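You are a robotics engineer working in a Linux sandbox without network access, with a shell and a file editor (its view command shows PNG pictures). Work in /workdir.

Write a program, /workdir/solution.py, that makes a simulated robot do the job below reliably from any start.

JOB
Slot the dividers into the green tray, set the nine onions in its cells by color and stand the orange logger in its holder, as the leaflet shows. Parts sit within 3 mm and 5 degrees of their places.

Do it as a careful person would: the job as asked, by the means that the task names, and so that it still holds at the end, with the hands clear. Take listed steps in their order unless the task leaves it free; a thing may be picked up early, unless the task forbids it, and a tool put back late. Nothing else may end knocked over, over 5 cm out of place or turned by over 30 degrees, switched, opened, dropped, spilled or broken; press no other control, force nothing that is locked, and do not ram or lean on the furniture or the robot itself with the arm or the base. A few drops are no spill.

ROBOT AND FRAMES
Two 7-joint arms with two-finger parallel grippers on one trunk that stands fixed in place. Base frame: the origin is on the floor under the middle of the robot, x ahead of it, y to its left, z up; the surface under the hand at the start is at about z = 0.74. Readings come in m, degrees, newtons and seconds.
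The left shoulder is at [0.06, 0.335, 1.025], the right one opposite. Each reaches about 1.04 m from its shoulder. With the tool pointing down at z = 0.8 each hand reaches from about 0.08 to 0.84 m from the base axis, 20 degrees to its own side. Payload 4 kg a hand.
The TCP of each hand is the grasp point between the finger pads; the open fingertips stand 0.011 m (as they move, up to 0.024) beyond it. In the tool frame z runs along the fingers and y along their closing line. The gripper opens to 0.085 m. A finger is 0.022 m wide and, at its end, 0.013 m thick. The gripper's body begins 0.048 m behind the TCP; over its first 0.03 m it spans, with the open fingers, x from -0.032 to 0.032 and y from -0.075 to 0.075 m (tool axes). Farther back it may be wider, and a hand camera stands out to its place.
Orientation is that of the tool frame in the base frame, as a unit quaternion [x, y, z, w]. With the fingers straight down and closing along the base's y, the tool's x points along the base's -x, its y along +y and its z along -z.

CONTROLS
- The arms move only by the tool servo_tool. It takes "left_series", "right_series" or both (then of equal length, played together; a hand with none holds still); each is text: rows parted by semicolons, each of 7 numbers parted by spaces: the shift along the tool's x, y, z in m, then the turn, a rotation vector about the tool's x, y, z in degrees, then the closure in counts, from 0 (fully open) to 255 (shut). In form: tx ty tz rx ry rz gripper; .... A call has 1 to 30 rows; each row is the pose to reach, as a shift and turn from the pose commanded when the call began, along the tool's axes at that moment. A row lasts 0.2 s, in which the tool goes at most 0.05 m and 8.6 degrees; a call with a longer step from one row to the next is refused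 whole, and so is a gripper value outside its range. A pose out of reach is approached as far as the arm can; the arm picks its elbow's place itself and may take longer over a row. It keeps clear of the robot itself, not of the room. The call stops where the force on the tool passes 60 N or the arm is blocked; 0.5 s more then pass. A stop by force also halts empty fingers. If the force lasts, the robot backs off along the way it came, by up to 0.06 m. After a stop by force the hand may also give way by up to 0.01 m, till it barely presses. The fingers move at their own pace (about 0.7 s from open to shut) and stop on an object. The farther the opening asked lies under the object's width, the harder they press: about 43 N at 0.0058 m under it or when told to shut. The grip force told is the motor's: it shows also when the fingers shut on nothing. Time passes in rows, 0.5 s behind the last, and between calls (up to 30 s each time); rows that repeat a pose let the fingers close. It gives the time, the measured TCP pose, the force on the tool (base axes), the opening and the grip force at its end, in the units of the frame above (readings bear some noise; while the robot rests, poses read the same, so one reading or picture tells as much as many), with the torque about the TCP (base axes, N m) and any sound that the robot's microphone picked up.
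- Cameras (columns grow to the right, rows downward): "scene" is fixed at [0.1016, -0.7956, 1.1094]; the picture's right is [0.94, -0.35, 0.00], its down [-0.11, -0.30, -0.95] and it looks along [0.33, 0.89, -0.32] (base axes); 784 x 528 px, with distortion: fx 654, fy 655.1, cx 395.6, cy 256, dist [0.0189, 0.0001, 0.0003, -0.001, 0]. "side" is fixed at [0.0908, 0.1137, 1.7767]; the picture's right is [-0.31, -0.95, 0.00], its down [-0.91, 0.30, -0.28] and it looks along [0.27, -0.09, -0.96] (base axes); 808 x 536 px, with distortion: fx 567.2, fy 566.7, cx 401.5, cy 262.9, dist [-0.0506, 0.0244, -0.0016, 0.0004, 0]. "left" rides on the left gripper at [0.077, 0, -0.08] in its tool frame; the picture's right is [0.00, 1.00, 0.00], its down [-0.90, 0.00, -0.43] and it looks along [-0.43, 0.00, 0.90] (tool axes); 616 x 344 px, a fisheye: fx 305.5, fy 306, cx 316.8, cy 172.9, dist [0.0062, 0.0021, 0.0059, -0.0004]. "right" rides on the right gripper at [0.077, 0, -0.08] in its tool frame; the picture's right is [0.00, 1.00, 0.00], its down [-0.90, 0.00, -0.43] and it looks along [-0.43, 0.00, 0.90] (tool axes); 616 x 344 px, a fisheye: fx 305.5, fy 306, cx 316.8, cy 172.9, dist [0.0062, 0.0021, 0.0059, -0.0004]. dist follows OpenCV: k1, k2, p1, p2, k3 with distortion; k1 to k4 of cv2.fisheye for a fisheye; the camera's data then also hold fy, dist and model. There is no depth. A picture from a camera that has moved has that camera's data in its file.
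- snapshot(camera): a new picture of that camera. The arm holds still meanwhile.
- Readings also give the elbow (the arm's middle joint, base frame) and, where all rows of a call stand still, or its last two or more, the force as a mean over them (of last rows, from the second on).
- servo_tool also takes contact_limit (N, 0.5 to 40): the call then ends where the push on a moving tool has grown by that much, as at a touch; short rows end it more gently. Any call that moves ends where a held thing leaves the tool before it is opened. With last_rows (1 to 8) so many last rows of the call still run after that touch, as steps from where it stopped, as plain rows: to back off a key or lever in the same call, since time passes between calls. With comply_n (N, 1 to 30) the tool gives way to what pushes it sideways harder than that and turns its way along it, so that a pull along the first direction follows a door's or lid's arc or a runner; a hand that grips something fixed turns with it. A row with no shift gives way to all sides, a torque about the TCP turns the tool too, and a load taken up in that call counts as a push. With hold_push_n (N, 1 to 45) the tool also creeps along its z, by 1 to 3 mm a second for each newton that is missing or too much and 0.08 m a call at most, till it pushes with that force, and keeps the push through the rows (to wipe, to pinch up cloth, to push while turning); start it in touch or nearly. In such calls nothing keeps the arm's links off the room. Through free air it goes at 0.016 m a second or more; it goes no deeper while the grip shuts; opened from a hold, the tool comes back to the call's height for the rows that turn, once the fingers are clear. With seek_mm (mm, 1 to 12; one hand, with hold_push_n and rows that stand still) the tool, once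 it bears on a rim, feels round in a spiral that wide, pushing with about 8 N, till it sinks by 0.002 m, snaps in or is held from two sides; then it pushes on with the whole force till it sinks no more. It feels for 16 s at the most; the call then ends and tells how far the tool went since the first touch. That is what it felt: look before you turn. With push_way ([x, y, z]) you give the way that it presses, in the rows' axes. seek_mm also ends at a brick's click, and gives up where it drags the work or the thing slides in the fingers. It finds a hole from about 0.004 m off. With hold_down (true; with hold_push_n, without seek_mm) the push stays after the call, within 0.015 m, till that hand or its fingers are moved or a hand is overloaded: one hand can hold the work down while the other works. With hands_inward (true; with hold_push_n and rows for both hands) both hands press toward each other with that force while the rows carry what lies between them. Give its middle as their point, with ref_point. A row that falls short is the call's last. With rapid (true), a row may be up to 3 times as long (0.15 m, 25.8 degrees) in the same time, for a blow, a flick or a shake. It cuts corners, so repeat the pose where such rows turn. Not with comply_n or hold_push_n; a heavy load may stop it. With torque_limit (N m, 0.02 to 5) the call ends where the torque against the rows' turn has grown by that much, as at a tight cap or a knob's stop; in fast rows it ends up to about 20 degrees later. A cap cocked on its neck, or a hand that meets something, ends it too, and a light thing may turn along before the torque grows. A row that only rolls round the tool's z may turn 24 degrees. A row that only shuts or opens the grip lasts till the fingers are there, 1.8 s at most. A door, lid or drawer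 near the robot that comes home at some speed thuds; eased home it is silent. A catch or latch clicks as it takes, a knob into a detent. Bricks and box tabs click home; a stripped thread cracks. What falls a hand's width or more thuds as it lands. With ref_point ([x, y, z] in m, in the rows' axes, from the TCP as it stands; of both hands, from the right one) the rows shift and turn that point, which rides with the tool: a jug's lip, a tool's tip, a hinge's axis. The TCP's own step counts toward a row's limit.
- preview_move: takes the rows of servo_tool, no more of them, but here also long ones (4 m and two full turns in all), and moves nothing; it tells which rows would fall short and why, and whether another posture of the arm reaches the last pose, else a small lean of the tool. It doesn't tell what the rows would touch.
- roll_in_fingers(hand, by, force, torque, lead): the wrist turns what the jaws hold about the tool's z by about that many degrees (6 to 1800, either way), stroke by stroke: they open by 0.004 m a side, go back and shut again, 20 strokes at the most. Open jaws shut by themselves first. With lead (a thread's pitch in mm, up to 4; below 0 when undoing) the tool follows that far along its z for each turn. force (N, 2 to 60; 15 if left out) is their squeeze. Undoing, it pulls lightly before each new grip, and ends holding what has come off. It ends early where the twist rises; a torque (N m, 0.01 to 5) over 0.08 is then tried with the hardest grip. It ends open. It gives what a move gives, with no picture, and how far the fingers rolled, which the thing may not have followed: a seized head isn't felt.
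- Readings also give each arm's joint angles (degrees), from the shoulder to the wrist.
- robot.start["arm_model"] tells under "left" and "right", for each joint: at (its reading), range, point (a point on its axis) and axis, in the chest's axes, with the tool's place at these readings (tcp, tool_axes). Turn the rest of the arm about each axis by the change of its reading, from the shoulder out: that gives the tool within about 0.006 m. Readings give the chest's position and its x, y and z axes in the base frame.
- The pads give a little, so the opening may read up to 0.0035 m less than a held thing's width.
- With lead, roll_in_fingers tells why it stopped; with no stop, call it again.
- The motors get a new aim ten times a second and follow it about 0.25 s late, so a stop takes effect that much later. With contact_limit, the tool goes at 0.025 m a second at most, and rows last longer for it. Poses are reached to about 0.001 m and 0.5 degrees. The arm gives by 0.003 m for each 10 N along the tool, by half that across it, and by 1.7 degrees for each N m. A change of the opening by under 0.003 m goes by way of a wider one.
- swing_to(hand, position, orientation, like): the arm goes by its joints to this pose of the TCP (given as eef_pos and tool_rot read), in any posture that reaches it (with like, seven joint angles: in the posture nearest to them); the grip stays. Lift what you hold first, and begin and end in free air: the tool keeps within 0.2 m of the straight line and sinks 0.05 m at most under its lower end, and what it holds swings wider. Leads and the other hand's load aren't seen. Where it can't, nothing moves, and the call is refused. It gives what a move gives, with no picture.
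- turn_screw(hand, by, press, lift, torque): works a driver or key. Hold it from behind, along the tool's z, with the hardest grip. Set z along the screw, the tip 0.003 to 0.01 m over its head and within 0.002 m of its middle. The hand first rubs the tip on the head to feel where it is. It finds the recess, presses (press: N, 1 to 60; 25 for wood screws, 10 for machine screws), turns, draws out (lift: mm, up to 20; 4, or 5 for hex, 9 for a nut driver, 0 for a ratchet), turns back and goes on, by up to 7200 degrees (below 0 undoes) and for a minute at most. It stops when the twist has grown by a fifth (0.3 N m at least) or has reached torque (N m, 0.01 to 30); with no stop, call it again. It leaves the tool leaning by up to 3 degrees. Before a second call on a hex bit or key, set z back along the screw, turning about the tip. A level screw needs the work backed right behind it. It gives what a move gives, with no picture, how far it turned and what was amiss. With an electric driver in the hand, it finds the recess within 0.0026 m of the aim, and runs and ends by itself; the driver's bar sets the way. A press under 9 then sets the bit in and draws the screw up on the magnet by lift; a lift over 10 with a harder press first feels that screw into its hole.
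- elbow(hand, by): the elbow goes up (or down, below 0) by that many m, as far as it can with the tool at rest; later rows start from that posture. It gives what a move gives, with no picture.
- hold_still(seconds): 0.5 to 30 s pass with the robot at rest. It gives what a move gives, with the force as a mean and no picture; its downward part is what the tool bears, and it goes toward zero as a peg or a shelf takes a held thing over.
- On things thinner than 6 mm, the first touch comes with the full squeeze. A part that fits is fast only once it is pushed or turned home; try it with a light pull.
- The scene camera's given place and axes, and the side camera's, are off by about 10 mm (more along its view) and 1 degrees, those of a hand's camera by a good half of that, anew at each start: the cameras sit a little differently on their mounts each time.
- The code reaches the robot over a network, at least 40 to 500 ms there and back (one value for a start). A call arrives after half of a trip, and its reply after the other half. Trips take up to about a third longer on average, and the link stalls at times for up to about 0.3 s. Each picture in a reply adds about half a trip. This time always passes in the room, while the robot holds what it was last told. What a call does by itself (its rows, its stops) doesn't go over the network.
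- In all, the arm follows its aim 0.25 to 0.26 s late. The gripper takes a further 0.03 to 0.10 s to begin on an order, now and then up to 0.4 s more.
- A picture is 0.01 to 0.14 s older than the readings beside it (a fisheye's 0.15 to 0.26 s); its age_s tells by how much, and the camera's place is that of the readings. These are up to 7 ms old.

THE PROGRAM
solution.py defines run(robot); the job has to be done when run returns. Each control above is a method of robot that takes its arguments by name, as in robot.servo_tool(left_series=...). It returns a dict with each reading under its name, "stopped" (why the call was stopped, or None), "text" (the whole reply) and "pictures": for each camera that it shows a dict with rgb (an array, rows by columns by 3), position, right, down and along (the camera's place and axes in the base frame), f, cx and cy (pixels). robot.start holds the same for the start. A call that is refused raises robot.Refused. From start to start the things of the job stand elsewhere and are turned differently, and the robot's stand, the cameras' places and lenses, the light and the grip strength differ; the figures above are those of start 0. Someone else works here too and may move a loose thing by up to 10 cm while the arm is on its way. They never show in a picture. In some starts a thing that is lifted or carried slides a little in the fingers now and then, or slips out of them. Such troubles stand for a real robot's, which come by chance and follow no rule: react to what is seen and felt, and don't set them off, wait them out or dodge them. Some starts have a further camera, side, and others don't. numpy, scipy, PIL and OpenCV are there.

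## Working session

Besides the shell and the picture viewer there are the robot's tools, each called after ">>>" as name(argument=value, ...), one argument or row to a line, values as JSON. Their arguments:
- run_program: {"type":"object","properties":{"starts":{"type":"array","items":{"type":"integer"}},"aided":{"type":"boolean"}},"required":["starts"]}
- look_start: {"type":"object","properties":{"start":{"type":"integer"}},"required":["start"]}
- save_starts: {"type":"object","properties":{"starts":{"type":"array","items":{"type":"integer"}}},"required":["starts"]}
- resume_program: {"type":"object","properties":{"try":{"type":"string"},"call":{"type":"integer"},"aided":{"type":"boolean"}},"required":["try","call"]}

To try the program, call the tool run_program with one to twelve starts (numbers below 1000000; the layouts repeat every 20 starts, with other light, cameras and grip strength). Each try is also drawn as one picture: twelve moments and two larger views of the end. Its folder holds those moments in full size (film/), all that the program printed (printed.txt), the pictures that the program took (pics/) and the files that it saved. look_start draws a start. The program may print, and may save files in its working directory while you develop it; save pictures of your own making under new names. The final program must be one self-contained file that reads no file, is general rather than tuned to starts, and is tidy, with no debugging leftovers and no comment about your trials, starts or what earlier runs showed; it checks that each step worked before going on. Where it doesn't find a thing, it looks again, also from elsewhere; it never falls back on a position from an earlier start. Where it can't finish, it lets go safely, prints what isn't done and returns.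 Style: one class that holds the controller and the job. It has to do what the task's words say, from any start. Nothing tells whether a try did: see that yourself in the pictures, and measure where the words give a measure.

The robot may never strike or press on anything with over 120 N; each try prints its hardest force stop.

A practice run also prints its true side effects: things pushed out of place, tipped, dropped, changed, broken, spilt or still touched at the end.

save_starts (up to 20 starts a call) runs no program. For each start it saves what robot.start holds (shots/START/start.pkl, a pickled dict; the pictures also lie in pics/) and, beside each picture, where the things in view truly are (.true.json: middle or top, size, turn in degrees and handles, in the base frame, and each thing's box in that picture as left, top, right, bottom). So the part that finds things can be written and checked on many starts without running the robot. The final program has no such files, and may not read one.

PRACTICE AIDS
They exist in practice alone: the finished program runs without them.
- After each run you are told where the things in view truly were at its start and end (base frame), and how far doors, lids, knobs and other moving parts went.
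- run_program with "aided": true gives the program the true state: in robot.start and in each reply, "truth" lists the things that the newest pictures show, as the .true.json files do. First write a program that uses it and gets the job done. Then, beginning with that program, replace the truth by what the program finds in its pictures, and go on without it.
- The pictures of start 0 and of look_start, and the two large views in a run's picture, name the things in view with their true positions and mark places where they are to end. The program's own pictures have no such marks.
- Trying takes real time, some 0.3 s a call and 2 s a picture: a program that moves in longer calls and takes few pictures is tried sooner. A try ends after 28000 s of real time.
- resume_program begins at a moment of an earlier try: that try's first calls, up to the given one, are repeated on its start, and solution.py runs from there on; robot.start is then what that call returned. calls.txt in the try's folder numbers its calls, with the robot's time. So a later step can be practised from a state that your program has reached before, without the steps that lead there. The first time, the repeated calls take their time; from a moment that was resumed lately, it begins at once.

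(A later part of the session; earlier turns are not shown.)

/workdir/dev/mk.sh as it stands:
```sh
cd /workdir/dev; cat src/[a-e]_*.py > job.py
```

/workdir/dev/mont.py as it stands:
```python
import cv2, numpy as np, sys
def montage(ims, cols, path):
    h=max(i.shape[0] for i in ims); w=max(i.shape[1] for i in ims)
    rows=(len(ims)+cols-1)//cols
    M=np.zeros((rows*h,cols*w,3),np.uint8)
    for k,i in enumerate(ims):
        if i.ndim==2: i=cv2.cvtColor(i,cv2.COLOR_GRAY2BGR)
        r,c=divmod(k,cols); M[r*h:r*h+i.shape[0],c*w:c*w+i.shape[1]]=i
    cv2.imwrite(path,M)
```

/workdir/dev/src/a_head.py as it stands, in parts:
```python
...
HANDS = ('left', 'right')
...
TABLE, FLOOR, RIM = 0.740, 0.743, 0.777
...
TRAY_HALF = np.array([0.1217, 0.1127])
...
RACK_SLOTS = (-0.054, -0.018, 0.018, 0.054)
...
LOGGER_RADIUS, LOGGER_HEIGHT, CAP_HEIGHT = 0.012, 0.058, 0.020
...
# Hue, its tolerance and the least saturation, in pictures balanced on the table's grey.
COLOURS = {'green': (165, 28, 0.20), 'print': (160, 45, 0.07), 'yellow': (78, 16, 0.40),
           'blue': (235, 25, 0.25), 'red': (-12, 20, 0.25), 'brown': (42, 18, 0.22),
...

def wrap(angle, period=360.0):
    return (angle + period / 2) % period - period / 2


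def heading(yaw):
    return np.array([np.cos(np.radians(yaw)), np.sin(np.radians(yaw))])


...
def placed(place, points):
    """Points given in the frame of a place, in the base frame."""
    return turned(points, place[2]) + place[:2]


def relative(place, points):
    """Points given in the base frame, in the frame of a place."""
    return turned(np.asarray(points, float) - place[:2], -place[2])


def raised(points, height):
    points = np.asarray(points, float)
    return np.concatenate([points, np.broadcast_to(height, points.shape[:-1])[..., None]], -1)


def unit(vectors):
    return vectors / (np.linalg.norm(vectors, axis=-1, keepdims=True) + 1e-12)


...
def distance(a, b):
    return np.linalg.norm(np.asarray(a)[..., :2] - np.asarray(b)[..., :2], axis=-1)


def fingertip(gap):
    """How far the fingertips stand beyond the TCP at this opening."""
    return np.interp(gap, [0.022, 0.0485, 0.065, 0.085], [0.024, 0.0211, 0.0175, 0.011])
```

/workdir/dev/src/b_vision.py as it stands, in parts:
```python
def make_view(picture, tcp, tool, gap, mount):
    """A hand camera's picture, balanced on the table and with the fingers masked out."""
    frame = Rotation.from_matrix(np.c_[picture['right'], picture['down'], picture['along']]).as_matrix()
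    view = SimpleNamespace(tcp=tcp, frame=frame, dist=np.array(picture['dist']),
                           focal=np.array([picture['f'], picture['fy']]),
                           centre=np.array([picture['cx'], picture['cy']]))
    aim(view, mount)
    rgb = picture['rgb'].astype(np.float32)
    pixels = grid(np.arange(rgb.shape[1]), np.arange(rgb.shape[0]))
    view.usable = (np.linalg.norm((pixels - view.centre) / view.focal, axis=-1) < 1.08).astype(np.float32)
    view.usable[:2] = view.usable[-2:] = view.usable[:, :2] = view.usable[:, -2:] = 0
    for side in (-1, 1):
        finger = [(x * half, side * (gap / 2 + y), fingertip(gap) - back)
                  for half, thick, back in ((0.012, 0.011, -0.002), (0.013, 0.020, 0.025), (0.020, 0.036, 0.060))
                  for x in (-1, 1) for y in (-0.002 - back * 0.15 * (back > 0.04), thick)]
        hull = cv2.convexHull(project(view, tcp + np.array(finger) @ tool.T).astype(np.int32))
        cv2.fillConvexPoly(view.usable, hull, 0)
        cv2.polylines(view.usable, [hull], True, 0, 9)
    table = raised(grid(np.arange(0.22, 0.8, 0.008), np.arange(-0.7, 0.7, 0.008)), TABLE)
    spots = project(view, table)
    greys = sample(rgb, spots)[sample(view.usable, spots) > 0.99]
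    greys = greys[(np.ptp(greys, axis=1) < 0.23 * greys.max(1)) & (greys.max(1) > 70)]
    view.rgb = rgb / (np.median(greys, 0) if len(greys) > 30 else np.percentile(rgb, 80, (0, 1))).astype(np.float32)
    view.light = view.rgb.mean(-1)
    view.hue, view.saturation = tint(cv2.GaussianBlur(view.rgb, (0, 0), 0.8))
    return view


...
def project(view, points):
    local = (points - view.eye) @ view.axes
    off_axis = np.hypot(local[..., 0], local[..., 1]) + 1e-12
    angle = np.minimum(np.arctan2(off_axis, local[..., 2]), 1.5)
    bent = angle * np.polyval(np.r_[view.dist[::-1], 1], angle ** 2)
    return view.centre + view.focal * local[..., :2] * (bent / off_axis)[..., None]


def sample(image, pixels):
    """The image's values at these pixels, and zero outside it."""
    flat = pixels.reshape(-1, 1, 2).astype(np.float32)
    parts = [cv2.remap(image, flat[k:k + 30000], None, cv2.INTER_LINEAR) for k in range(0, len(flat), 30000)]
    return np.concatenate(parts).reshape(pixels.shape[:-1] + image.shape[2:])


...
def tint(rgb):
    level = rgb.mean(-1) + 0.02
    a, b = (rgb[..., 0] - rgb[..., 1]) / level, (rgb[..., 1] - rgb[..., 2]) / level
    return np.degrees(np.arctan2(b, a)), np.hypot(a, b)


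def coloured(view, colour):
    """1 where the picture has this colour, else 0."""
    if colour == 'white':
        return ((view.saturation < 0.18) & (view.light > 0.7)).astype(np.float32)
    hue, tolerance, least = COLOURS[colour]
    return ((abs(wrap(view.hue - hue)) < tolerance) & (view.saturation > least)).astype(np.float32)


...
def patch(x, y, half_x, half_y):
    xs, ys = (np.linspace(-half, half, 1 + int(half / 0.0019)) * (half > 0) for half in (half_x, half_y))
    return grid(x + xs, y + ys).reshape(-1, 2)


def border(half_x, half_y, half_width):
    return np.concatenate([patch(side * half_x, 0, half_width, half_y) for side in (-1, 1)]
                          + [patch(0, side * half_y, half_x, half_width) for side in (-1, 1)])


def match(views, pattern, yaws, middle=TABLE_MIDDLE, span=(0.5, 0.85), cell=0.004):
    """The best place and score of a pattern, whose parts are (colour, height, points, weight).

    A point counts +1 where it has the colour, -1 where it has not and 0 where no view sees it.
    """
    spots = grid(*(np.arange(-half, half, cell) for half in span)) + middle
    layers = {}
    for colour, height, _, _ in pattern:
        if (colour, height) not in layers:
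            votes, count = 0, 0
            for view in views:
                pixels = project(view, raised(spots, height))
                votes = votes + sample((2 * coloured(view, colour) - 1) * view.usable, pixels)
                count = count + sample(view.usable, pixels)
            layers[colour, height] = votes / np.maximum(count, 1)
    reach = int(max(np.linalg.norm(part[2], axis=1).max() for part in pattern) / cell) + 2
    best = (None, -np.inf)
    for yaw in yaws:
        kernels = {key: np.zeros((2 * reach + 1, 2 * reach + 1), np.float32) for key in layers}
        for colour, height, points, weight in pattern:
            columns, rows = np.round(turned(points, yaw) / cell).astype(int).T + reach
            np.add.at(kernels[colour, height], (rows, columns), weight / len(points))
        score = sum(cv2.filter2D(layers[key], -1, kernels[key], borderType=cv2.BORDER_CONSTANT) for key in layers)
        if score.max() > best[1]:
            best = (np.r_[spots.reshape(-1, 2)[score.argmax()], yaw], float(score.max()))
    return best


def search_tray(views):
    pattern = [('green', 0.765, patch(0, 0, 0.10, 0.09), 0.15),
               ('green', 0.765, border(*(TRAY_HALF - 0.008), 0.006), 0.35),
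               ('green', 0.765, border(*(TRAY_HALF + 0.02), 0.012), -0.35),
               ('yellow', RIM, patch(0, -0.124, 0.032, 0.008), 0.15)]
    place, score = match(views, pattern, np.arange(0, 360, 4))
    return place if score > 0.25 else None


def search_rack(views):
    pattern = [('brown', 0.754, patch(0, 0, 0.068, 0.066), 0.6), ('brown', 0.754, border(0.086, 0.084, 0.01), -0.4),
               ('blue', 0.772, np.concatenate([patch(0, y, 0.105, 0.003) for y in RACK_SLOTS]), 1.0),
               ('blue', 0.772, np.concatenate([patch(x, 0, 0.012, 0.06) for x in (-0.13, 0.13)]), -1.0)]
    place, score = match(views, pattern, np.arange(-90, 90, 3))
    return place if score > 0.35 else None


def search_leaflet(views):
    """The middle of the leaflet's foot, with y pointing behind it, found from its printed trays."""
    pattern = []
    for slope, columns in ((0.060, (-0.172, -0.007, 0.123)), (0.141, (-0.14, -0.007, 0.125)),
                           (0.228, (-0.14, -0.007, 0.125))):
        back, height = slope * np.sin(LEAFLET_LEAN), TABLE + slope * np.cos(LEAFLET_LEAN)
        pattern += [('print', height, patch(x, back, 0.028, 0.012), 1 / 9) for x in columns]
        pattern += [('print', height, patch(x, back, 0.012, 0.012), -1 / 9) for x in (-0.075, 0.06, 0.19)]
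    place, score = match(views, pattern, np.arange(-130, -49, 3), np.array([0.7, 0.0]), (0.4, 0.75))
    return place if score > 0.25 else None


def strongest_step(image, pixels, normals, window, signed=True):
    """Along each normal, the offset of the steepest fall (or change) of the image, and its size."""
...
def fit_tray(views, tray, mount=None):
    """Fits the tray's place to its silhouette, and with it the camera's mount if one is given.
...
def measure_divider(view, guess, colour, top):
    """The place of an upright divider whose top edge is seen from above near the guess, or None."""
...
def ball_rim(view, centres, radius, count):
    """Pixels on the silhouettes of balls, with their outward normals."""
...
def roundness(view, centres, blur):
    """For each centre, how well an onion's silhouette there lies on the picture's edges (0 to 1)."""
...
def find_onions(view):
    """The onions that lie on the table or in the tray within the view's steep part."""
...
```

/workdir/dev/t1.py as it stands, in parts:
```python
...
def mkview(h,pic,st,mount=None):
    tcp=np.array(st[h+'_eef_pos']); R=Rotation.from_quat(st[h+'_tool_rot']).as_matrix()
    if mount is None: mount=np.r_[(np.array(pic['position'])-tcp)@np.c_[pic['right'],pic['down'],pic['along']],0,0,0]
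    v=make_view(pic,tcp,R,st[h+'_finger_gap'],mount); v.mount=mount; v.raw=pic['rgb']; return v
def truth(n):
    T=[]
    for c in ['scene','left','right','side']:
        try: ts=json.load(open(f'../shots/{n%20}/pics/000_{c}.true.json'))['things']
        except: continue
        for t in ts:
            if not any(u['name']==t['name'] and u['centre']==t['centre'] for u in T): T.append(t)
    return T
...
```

```bash
cd /workdir/dev; python3 - <<'E'
import re
s=open('src/a_head.py').read()
s=s[:s.index("COLOURS =")]+"""COLOURS = {'green': (168, 30, 0.14), 'print': (160, 45, 0.07), 'yellow': (78, 16, 0.40),
           'blue': (235, 25, 0.25), 'red': (-12, 20, 0.25), 'brown': (42, 18, 0.20),
           'orange': (29, 8, 0.42), 'wood': (22, 25, 0.09)}
"""+s[s.index("\n\ndef wrap"):]
open('src/a_head.py','w').write(s)
s=open('src/b_vision.py').read()
s=s.replace("""        finger = [(x * half, side * (gap / 2 + y), fingertip(gap) - back)
                  for half, thick, back in ((0.012, 0.011, -0.002), (0.013, 0.020, 0.025), (0.020, 0.036, 0.060))
                  for x in (-1, 1) for y in (-0.002 - back * 0.15 * (back > 0.04), thick)]
""","""        finger = [(x * half, side * (gap / 2 + y), fingertip(gap) - back)
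                  for half, back, ys in ((0.012, -0.002, (-0.002, 0.010)), (0.012, 0.025, (0, 0.016)),
                                         (0.017, 0.052, (-0.008, 0.034 - 0.2 * gap)))
                  for x in (-1, 1) for y in ys]
""")
s=s.replace('''whose parts are (colour, height, points, weight).

    A point counts +1 where it has the colour, -1 where it has not and 0 where no view sees it.
    """''','''whose parts are (colour, height, points, weight)."""''')
s=s.replace("(2 * coloured(view, colour) - 1) * view.usable","coloured(view, colour) * view.usable")
a=s.index("def search_tray"); b=s.index("def search_leaflet")
s=s[:a]+'''def search_tray(views):
    pattern = [('green', 0.765, patch(0, 0, 0.10, 0.09), 0.25),
               ('green', 0.765, border(*(TRAY_HALF - 0.008), 0.006), 0.5),
               ('green', 0.765, border(*(TRAY_HALF + 0.02), 0.012), -0.6),
               ('yellow', RIM, patch(0, -0.124, 0.032, 0.008), 0.25)]
    place, score = match(views, pattern, np.arange(0, 360, 4))
    return place if score > 0.4 else None


def search_rack(views):
    pattern = [('wood', 0.753, patch(0, 0, 0.068, 0.066), 1.0), ('wood', 0.753, border(0.086, 0.084, 0.01), -1.0),
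               ('blue', 0.768, np.concatenate([patch(0, y, 0.107, 0.002) for y in RACK_SLOTS]), 2.0),
               ('blue', 0.768, border(0.125, 0.09, 0.01), -1.0)]
    place, score = match(views, pattern, np.arange(-90, 90, 3))
    return place if score > 0.55 else None


'''+s[b:]
s+='''
def fit_cap(view, centre, axis):
    """Fits the logger's cap, at its height and along this axis, to the orange near centre; None if it is not there."""
    angles = np.arange(32) * 360 / 32
    normals = heading(angles).T
    across = unit(np.cross(axis, [0.3, 0.5, 0.4]))
    circle = normals @ np.array([across, np.cross(axis, across)])
    orange = view.rgb[..., 0] - view.rgb[..., 2]
    scale = view.focal[0] / np.linalg.norm(centre - view.eye)

    def rim(values):
        rings = [values[2] * circle + end * (CAP_HEIGHT / 2 - 0.0005) * axis for end in (-1, 1)]
        pixels = project(view, np.concatenate(rings) + np.r_[values[:2], centre[2]])
        return pixels[(pixels @ normals.T).argmax(0)]

    values = np.r_[centre[:2], LOGGER_RADIUS]
    for window in (0.006, 0.003, 0.002):
        pixels = rim(values)
        offsets, size = strongest_step(orange, pixels, normals, max(2, round(window * scale)))
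        found = pixels + offsets[:, None] * normals
        good = (sample(view.usable, found) > 0.99) & (size > 0.05)
        if good.sum() < 22:
            return None
        fit = least_squares(lambda v: ((rim(v) - found) * normals).sum(1)[good] / scale, values,
                            loss='cauchy', f_scale=0.0005, x_scale=0.001)
        values = fit.x
    if (abs(fit.fun) < 0.0012).sum() < 22 or abs(values[2] - LOGGER_RADIUS) > 0.0015:
        return None
    return np.r_[values[:2], centre[2]]


def to_plane(view, pixels, height):
    """Where the lines of sight through these pixels meet a level plane."""
    flat = (np.asarray(pixels, float) - view.centre) / view.focal
    angle = bent = np.linalg.norm(flat, axis=-1, keepdims=True)
    for _ in range(6):
        angle = bent / np.polyval(np.r_[view.dist[::-1], 1], angle ** 2)
    rays = np.concatenate([unit(flat) * np.sin(angle), np.cos(angle)], -1) @ view.axes.T
    return view.eye + rays * (height - view.eye[2]) / np.minimum(rays[..., 2:], -0.05)


def orange_spots(view, height):
    """Where orange patches of about the cap's size would be at this height."""
    mask = cv2.morphologyEx(coloured(view, 'orange') * view.usable, cv2.MORPH_CLOSE, np.ones((5, 5)))
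    _, _, stats, middles = cv2.connectedComponentsWithStats(mask.astype(np.uint8))
    spots = to_plane(view, middles[1:], height)
    areas = stats[1:, cv2.CC_STAT_AREA] * (np.linalg.norm(spots - view.eye, axis=1) / view.focal[0]) ** 2
    return spots[(areas > 2.2e-4) & (areas < 10e-4)]


def find_loggers(view, foot=TABLE):
    """The places of loggers that stand on this level: an orange cap of the right size with a green dot."""
    found = []
    for spot in orange_spots(view, foot + LOGGER_HEIGHT - CAP_HEIGHT / 2):
        cap = fit_cap(view, spot, np.array([0.0, 0.0, 1.0]))
        if cap is not None:
            top = project(view, raised(patch(*cap[:2], 0.002, 0.002), foot + LOGGER_HEIGHT))
            if tint(sample(view.rgb, top))[0].max() > 45:
                found.append(cap[:2])
    return found

'''
open('src/b_vision.py','w').write(s)
E
sh mk.sh; cat > t4.py <<'E'
from t1 import *
e=lambda a,b: None if a is None else np.round(np.r_[(a-b)[:2]*1000,wrap(a[2]-b[2],180)],1)
for n in range(10):
    s=pickle.load(open(f'../runs/005_start{20+n}/log.pkl','rb')); T=truth(n)
    V=[mkview(l[1],l[2],l[3]) for l in s if l[0] in('survey','leaflet')]; tr=search_tray(V); M={}
    for h in HANDS:
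        C=[l for l in s if l[0]=='cal' and l[1]==h]; m=mkview(h,C[0][2],C[0][3]).mount
        r=fit_tray([mkview(h,l[2],l[3],m) for l in C],tr,m); M[h]=r[1] if r else m
    V=[(l[0],l[1],mkview(l[1],l[2],l[3],M[l[1]])) for l in s]
    d=sorted([t for t in T if 'divider' in t['name']],key=lambda t:t['centre'][1]); rt=np.r_[np.mean([x['centre'][:2] for x in d],0),d[0]['yaw']]
    rk=search_rack([v for t,h,v in V if t=='survey']); v=[v for t,h,v in V if t=='rack'][0]; rk2=search_rack([v])
    print(n,'rack',e(rk,rt),e(rk2,rt),[ (lambda q:None if q is None else np.round(np.r_[relative(np.r_[x['centre'][:2],x['yaw']],q[:2])*1000,wrap(q[2]-x['yaw'],180)],1).tolist())(measure_divider(v,np.r_[placed(rk,[0,y]),rk[2]],x['name'].split()[0],.782)) for x,y in zip(d,RACK_SLOTS)])
    c=[t for t in T if 'logger' in t['name']][0]['centre']
    print('   logger',[np.round((q-c[:2])*1000).astype(int).tolist() for t,h,v in V for q in find_loggers(v)])
E
python3 t4.py
```

```text
0 rack [1.5 0.3 1. ] [1.5 0.3 1. ] [None, [-0.8, 0.2, -0.6], [0.4, 0.0, -0.1], [0.9, -0.8, -0.1]]
   logger [[0, -2], [-1, -6], [1, -4], [-3, 0], [-3, -1], [-4, -1]]
1 rack [2.5 2.5 0. ] [2.5 2.5 0. ] [[-0.1, 0.1, -0.7], [0.1, 0.4, -0.7], [0.1, -0.7, -0.5], [0.6, -0.5, -0.5]]
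   logger [[-1, -2], [-1, -1], [0, -1], [-3, -1], [-2, -4], [-3, -5]]
2 rack [0.  2.3 0. ] [ 0.  -5.7 -3. ] [None, None, None, None]
   logger [[-2, -2], [-2, -1], [-2, 0], [0, -4], [0, 0], [-3, -2]]
3 rack [ 1.3  0.3 -1. ] [ 1.3  0.3 -1. ] [[-0.6, 0.7, 0.4], [0.3, 0.4, 0.4], [0.5, -0.2, 0.4], [-0.0, -1.2, 0.4]]
   logger [[0, 0], [1, 0], [0, 1], [-1, -2], [-2, -1], [-2, 3], [-1, 1], [-2, 1]]
4 rack [-3.5  0.5  0. ] [-3.5  0.5  0. ] [[-0.6, 1.5, 0.2], [-0.4, 0.8, 0.0], [0.0, 0.2, 0.0], [0.2, -0.1, 0.0]]
   logger [[-3, -1], [0, -3], [-1, -4]]
5 rack [ 4.5 -0.5  0. ] [ 4.5 -0.5  0. ] [[0.6, 1.2, -0.2], [0.1, 0.8, -0.5], [0.9, -0.2, -0.2], [1.0, -1.0, -0.2]]
   logger [[-1, 0], [1, 1], [-1, -2], [-2, -2], [-2, 2], [-1, 0], [-1, 0]]
6 rack [ 2.5  0.8 -2. ] [-1.5  0.8 -2. ] [[-0.8, -0.6, -0.9], [0.0, -0.7, -0.9], [0.9, -1.5, -0.9], [1.1, -1.5, -0.9]]
   logger [[0, -3], [1, 0], [-2, 0], [-2, -5], [-2, -4], [-3, 0]]
7 rack [2.3 2.  1. ] [2.3 2.  1. ] [[-1.0, 0.1, 0.1], [-0.2, 0.6, 0.3], [-0.4, -0.3, 0.3], [-0.5, -0.8, 0.3]]
   logger [[-5, -4], [-3, -2], [-3, -2]]
8 rack [ 2.   1.5 -1. ] [-2.   1.5 -1. ] [[-1.1, 0.5, -0.5], [-1.0, 0.5, -0.8], [-0.5, 1.0, -0.8], [-0.5, -1.0, -1.0]]
   logger [[-1, 0], [0, -3], [1, -2], [-3, 0], [0, -1], [0, -1]]
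9 rack [-0.5  0.  -2. ] [-0.5  0.  -2. ] [[-0.5, -0.4, -0.9], [-0.5, -0.4, -0.9], [0.6, -0.9, -0.6], [0.6, -1.3, -0.9]]
   logger [[-1, -2], [0, -1], [-1, 0], [-2, -5], [-2, -1], [-3, 0], [1, -3], [0, -3]]/workdir/dev/job.py:323: RuntimeWarning: divide by zero encountered in divide
  present = np.clip(profile / np.percentile(profile[abs(along) < half], 30), -0.2, 1)
/workdir/dev/job.py:323: RuntimeWarning: invalid value encountered in divide
  present = np.clip(profile / np.percentile(profile[abs(along) < half], 30), -0.2, 1)
```

```bash
cd /workdir/dev; sleep 3; cat > t5.py <<'E'
from t1 import *
ims=[];E={};miss=0;fp=0;tot=0
for n in range(10):
    s=pickle.load(open(f'../runs/005_start{20+n}/log.pkl','rb')); T=truth(n)
    for l in s: 
        for t in l[4]:
            if 'onion' in t['name'] and not any(distance(u['centre'],t['centre'])<.01 for u in T): T.append(t)
    V=[mkview(l[1],l[2],l[3]) for l in s if l[0] in('survey','leaflet')]; tr=search_tray(V); M={}
    for h in HANDS:
        C=[l for l in s if l[0]=='cal' and l[1]==h]; m=mkview(h,C[0][2],C[0][3]).mount
        r=fit_tray([mkview(h,l[2],l[3],m) for l in C],tr,m); M[h]=r[1] if r else m
    O=[t for t in T if 'onion' in t['name']]
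    s0=pickle.load(open(f'../shots/{n}/start.pkl','rb'))
    for l in [l for l in s if l[1]=='right' and l[0] in('survey','onion')]+[l for l in s if l[1]=='left'][:1]:
        v=mkview(l[1],l[2],l[3],M[l[1]]); t0=time.time(); F=find_onions(v); dt=time.time()-t0; bad=False
        im=v.raw[...,::-1].copy()
        for o in F:
            t=min(O,key=lambda t:distance(t['centre'],o.spot)); d=o.spot-t['centre'][:2]
            if np.hypot(*d)>.012 or o.colour not in t['name']: fp+=1; bad=True; print('fp',n,o)
            else:
                r=o.spot-v.eye[:2]; E.setdefault(o.colour,[]).append([d@unit(r)*1000,d@unit(r)[::-1]*1000,np.degrees(np.arctan2(np.hypot(*r),v.eye[2]-.76)),o.radius*1000,o.score,l[0]=='onion'])
            cv2.polylines(im,[ball_rim(v,np.r_[o.spot,.7595],o.radius,24)[0].round().astype(np.int32)],True,(255,0,0),1)
        for t in O:
            c=np.array(t['centre'])
            if sample(v.usable,ball_rim(v,c,.026,24)[0]).mean()>.95 and distance(c,v.eye)<1.15*(v.eye[2]-.76):
                tot+=1
                if not any(distance(o.spot,c)<.012 for o in F): miss+=1; bad=True; cv2.circle(im,tuple(project(v,c).astype(int)),4,(0,255,0),-1); print('miss',n,t['name'],roundness(v,c[None],1.3))
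        if bad: ims.append(im)
print(tot,miss,fp,dt)
for k,v in E.items():
    v=np.array(v); print(k,len(v),'min score',v[:,4].min())
    for a,b in[(0,20),(20,35),(35,60)]:
        w=v[(v[:,2]>=a)&(v[:,2]<b)]; print('  ',a,len(w),w.mean(0).round(2),w.std(0).round(2))
if ims: montage(ims[:9],3,'../view/a.png')
E
python3 t5.py
```

```text
fp 0 namespace(spot=array([0.6851, 0.1919]), radius=np.float64(0.024666177427395634), colour='white', score=np.float32(0.5116508))
miss 0 small white onion [0.0977]
fp 1 namespace(spot=array([0.608 , 0.2452]), radius=np.float64(0.02397280171154268), colour='white', score=np.float32(0.4933854))
miss 1 small white onion [0.1149]
miss 2 small white onion [0.0626]
miss 2 small white onion [0.2342]
miss 3 small white onion [0.1566]
miss 3 small red onion [0.7622]
fp 4 namespace(spot=array([0.6574, 0.2155]), radius=np.float64(0.024512819331000912), colour='white', score=np.float32(0.52904016))
miss 4 small white onion [0.214]
miss 5 small brown onion [0.7281]
miss 6 small brown onion [0.7484]
miss 6 small white onion [0.2221]
miss 6 small brown onion [0.3992]
miss 6 small red onion [0.2095]
miss 7 small white onion [0.0717]
miss 7 small brown onion [0.6835]
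miss 7 small white onion [0.4841]
fp 8 namespace(spot=array([0.6764, 0.1424]), radius=np.float64(0.024907804792840372), colour='white', score=np.float32(0.5207672))
fp 8 namespace(spot=array([0.3552, 0.6291]), radius=np.float64(0.02469515943474973), colour='white', score=np.float32(0.49963972))
miss 8 small white onion [-0.0438]
miss 8 small brown onion [0.4017]
miss 8 small white onion [0.3286]
miss 8 small brown onion [0.5209]
miss 9 small white onion [-0.0225]
miss 9 small white onion [0.3023]
197 21 5 2.213878870010376
red 51 min score 0.6692149639129639
   0 20 [-0.1   0.05 11.54 22.97  0.93  0.1 ] [1.09 1.26 5.94 0.28 0.06 0.3 ]
   20 13 [-0.49  0.48 29.04 22.93  0.8   0.69] [1.56 1.58 4.16 0.56 0.06 0.46]
   35 18 [ 0.26  1.44 45.06 22.87  0.79  0.33] [1.86 2.02 4.57 0.59 0.06 0.47]
brown 86 min score 0.5879287123680115
   0 14 [ 0.29  0.15 13.54 23.78  0.89  0.36] [0.67 0.71 3.78 0.26 0.08 0.48]
   20 44 [ 0.2   0.24 27.74 23.47  0.84  0.48] [1.49 1.33 4.37 0.51 0.1  0.5 ]
   35 28 [ 0.07  0.95 40.86 23.64  0.81  0.46] [2.53 1.94 3.92 0.74 0.05 0.5 ]
white 93 min score 0.4471556842327118
   0 14 [ 0.47  0.23 13.7  22.61  0.8   0.29] [1.56 1.29 4.12 0.28 0.15 0.45]
   20 45 [-0.14 -0.03 25.7  22.4   0.76  0.53] [1.28 1.49 4.78 0.48 0.08 0.5 ]
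   35 34 [-0.96  0.56 41.62 22.49  0.7   0.62] [1.9  2.38 4.62 0.57 0.1  0.49]
```

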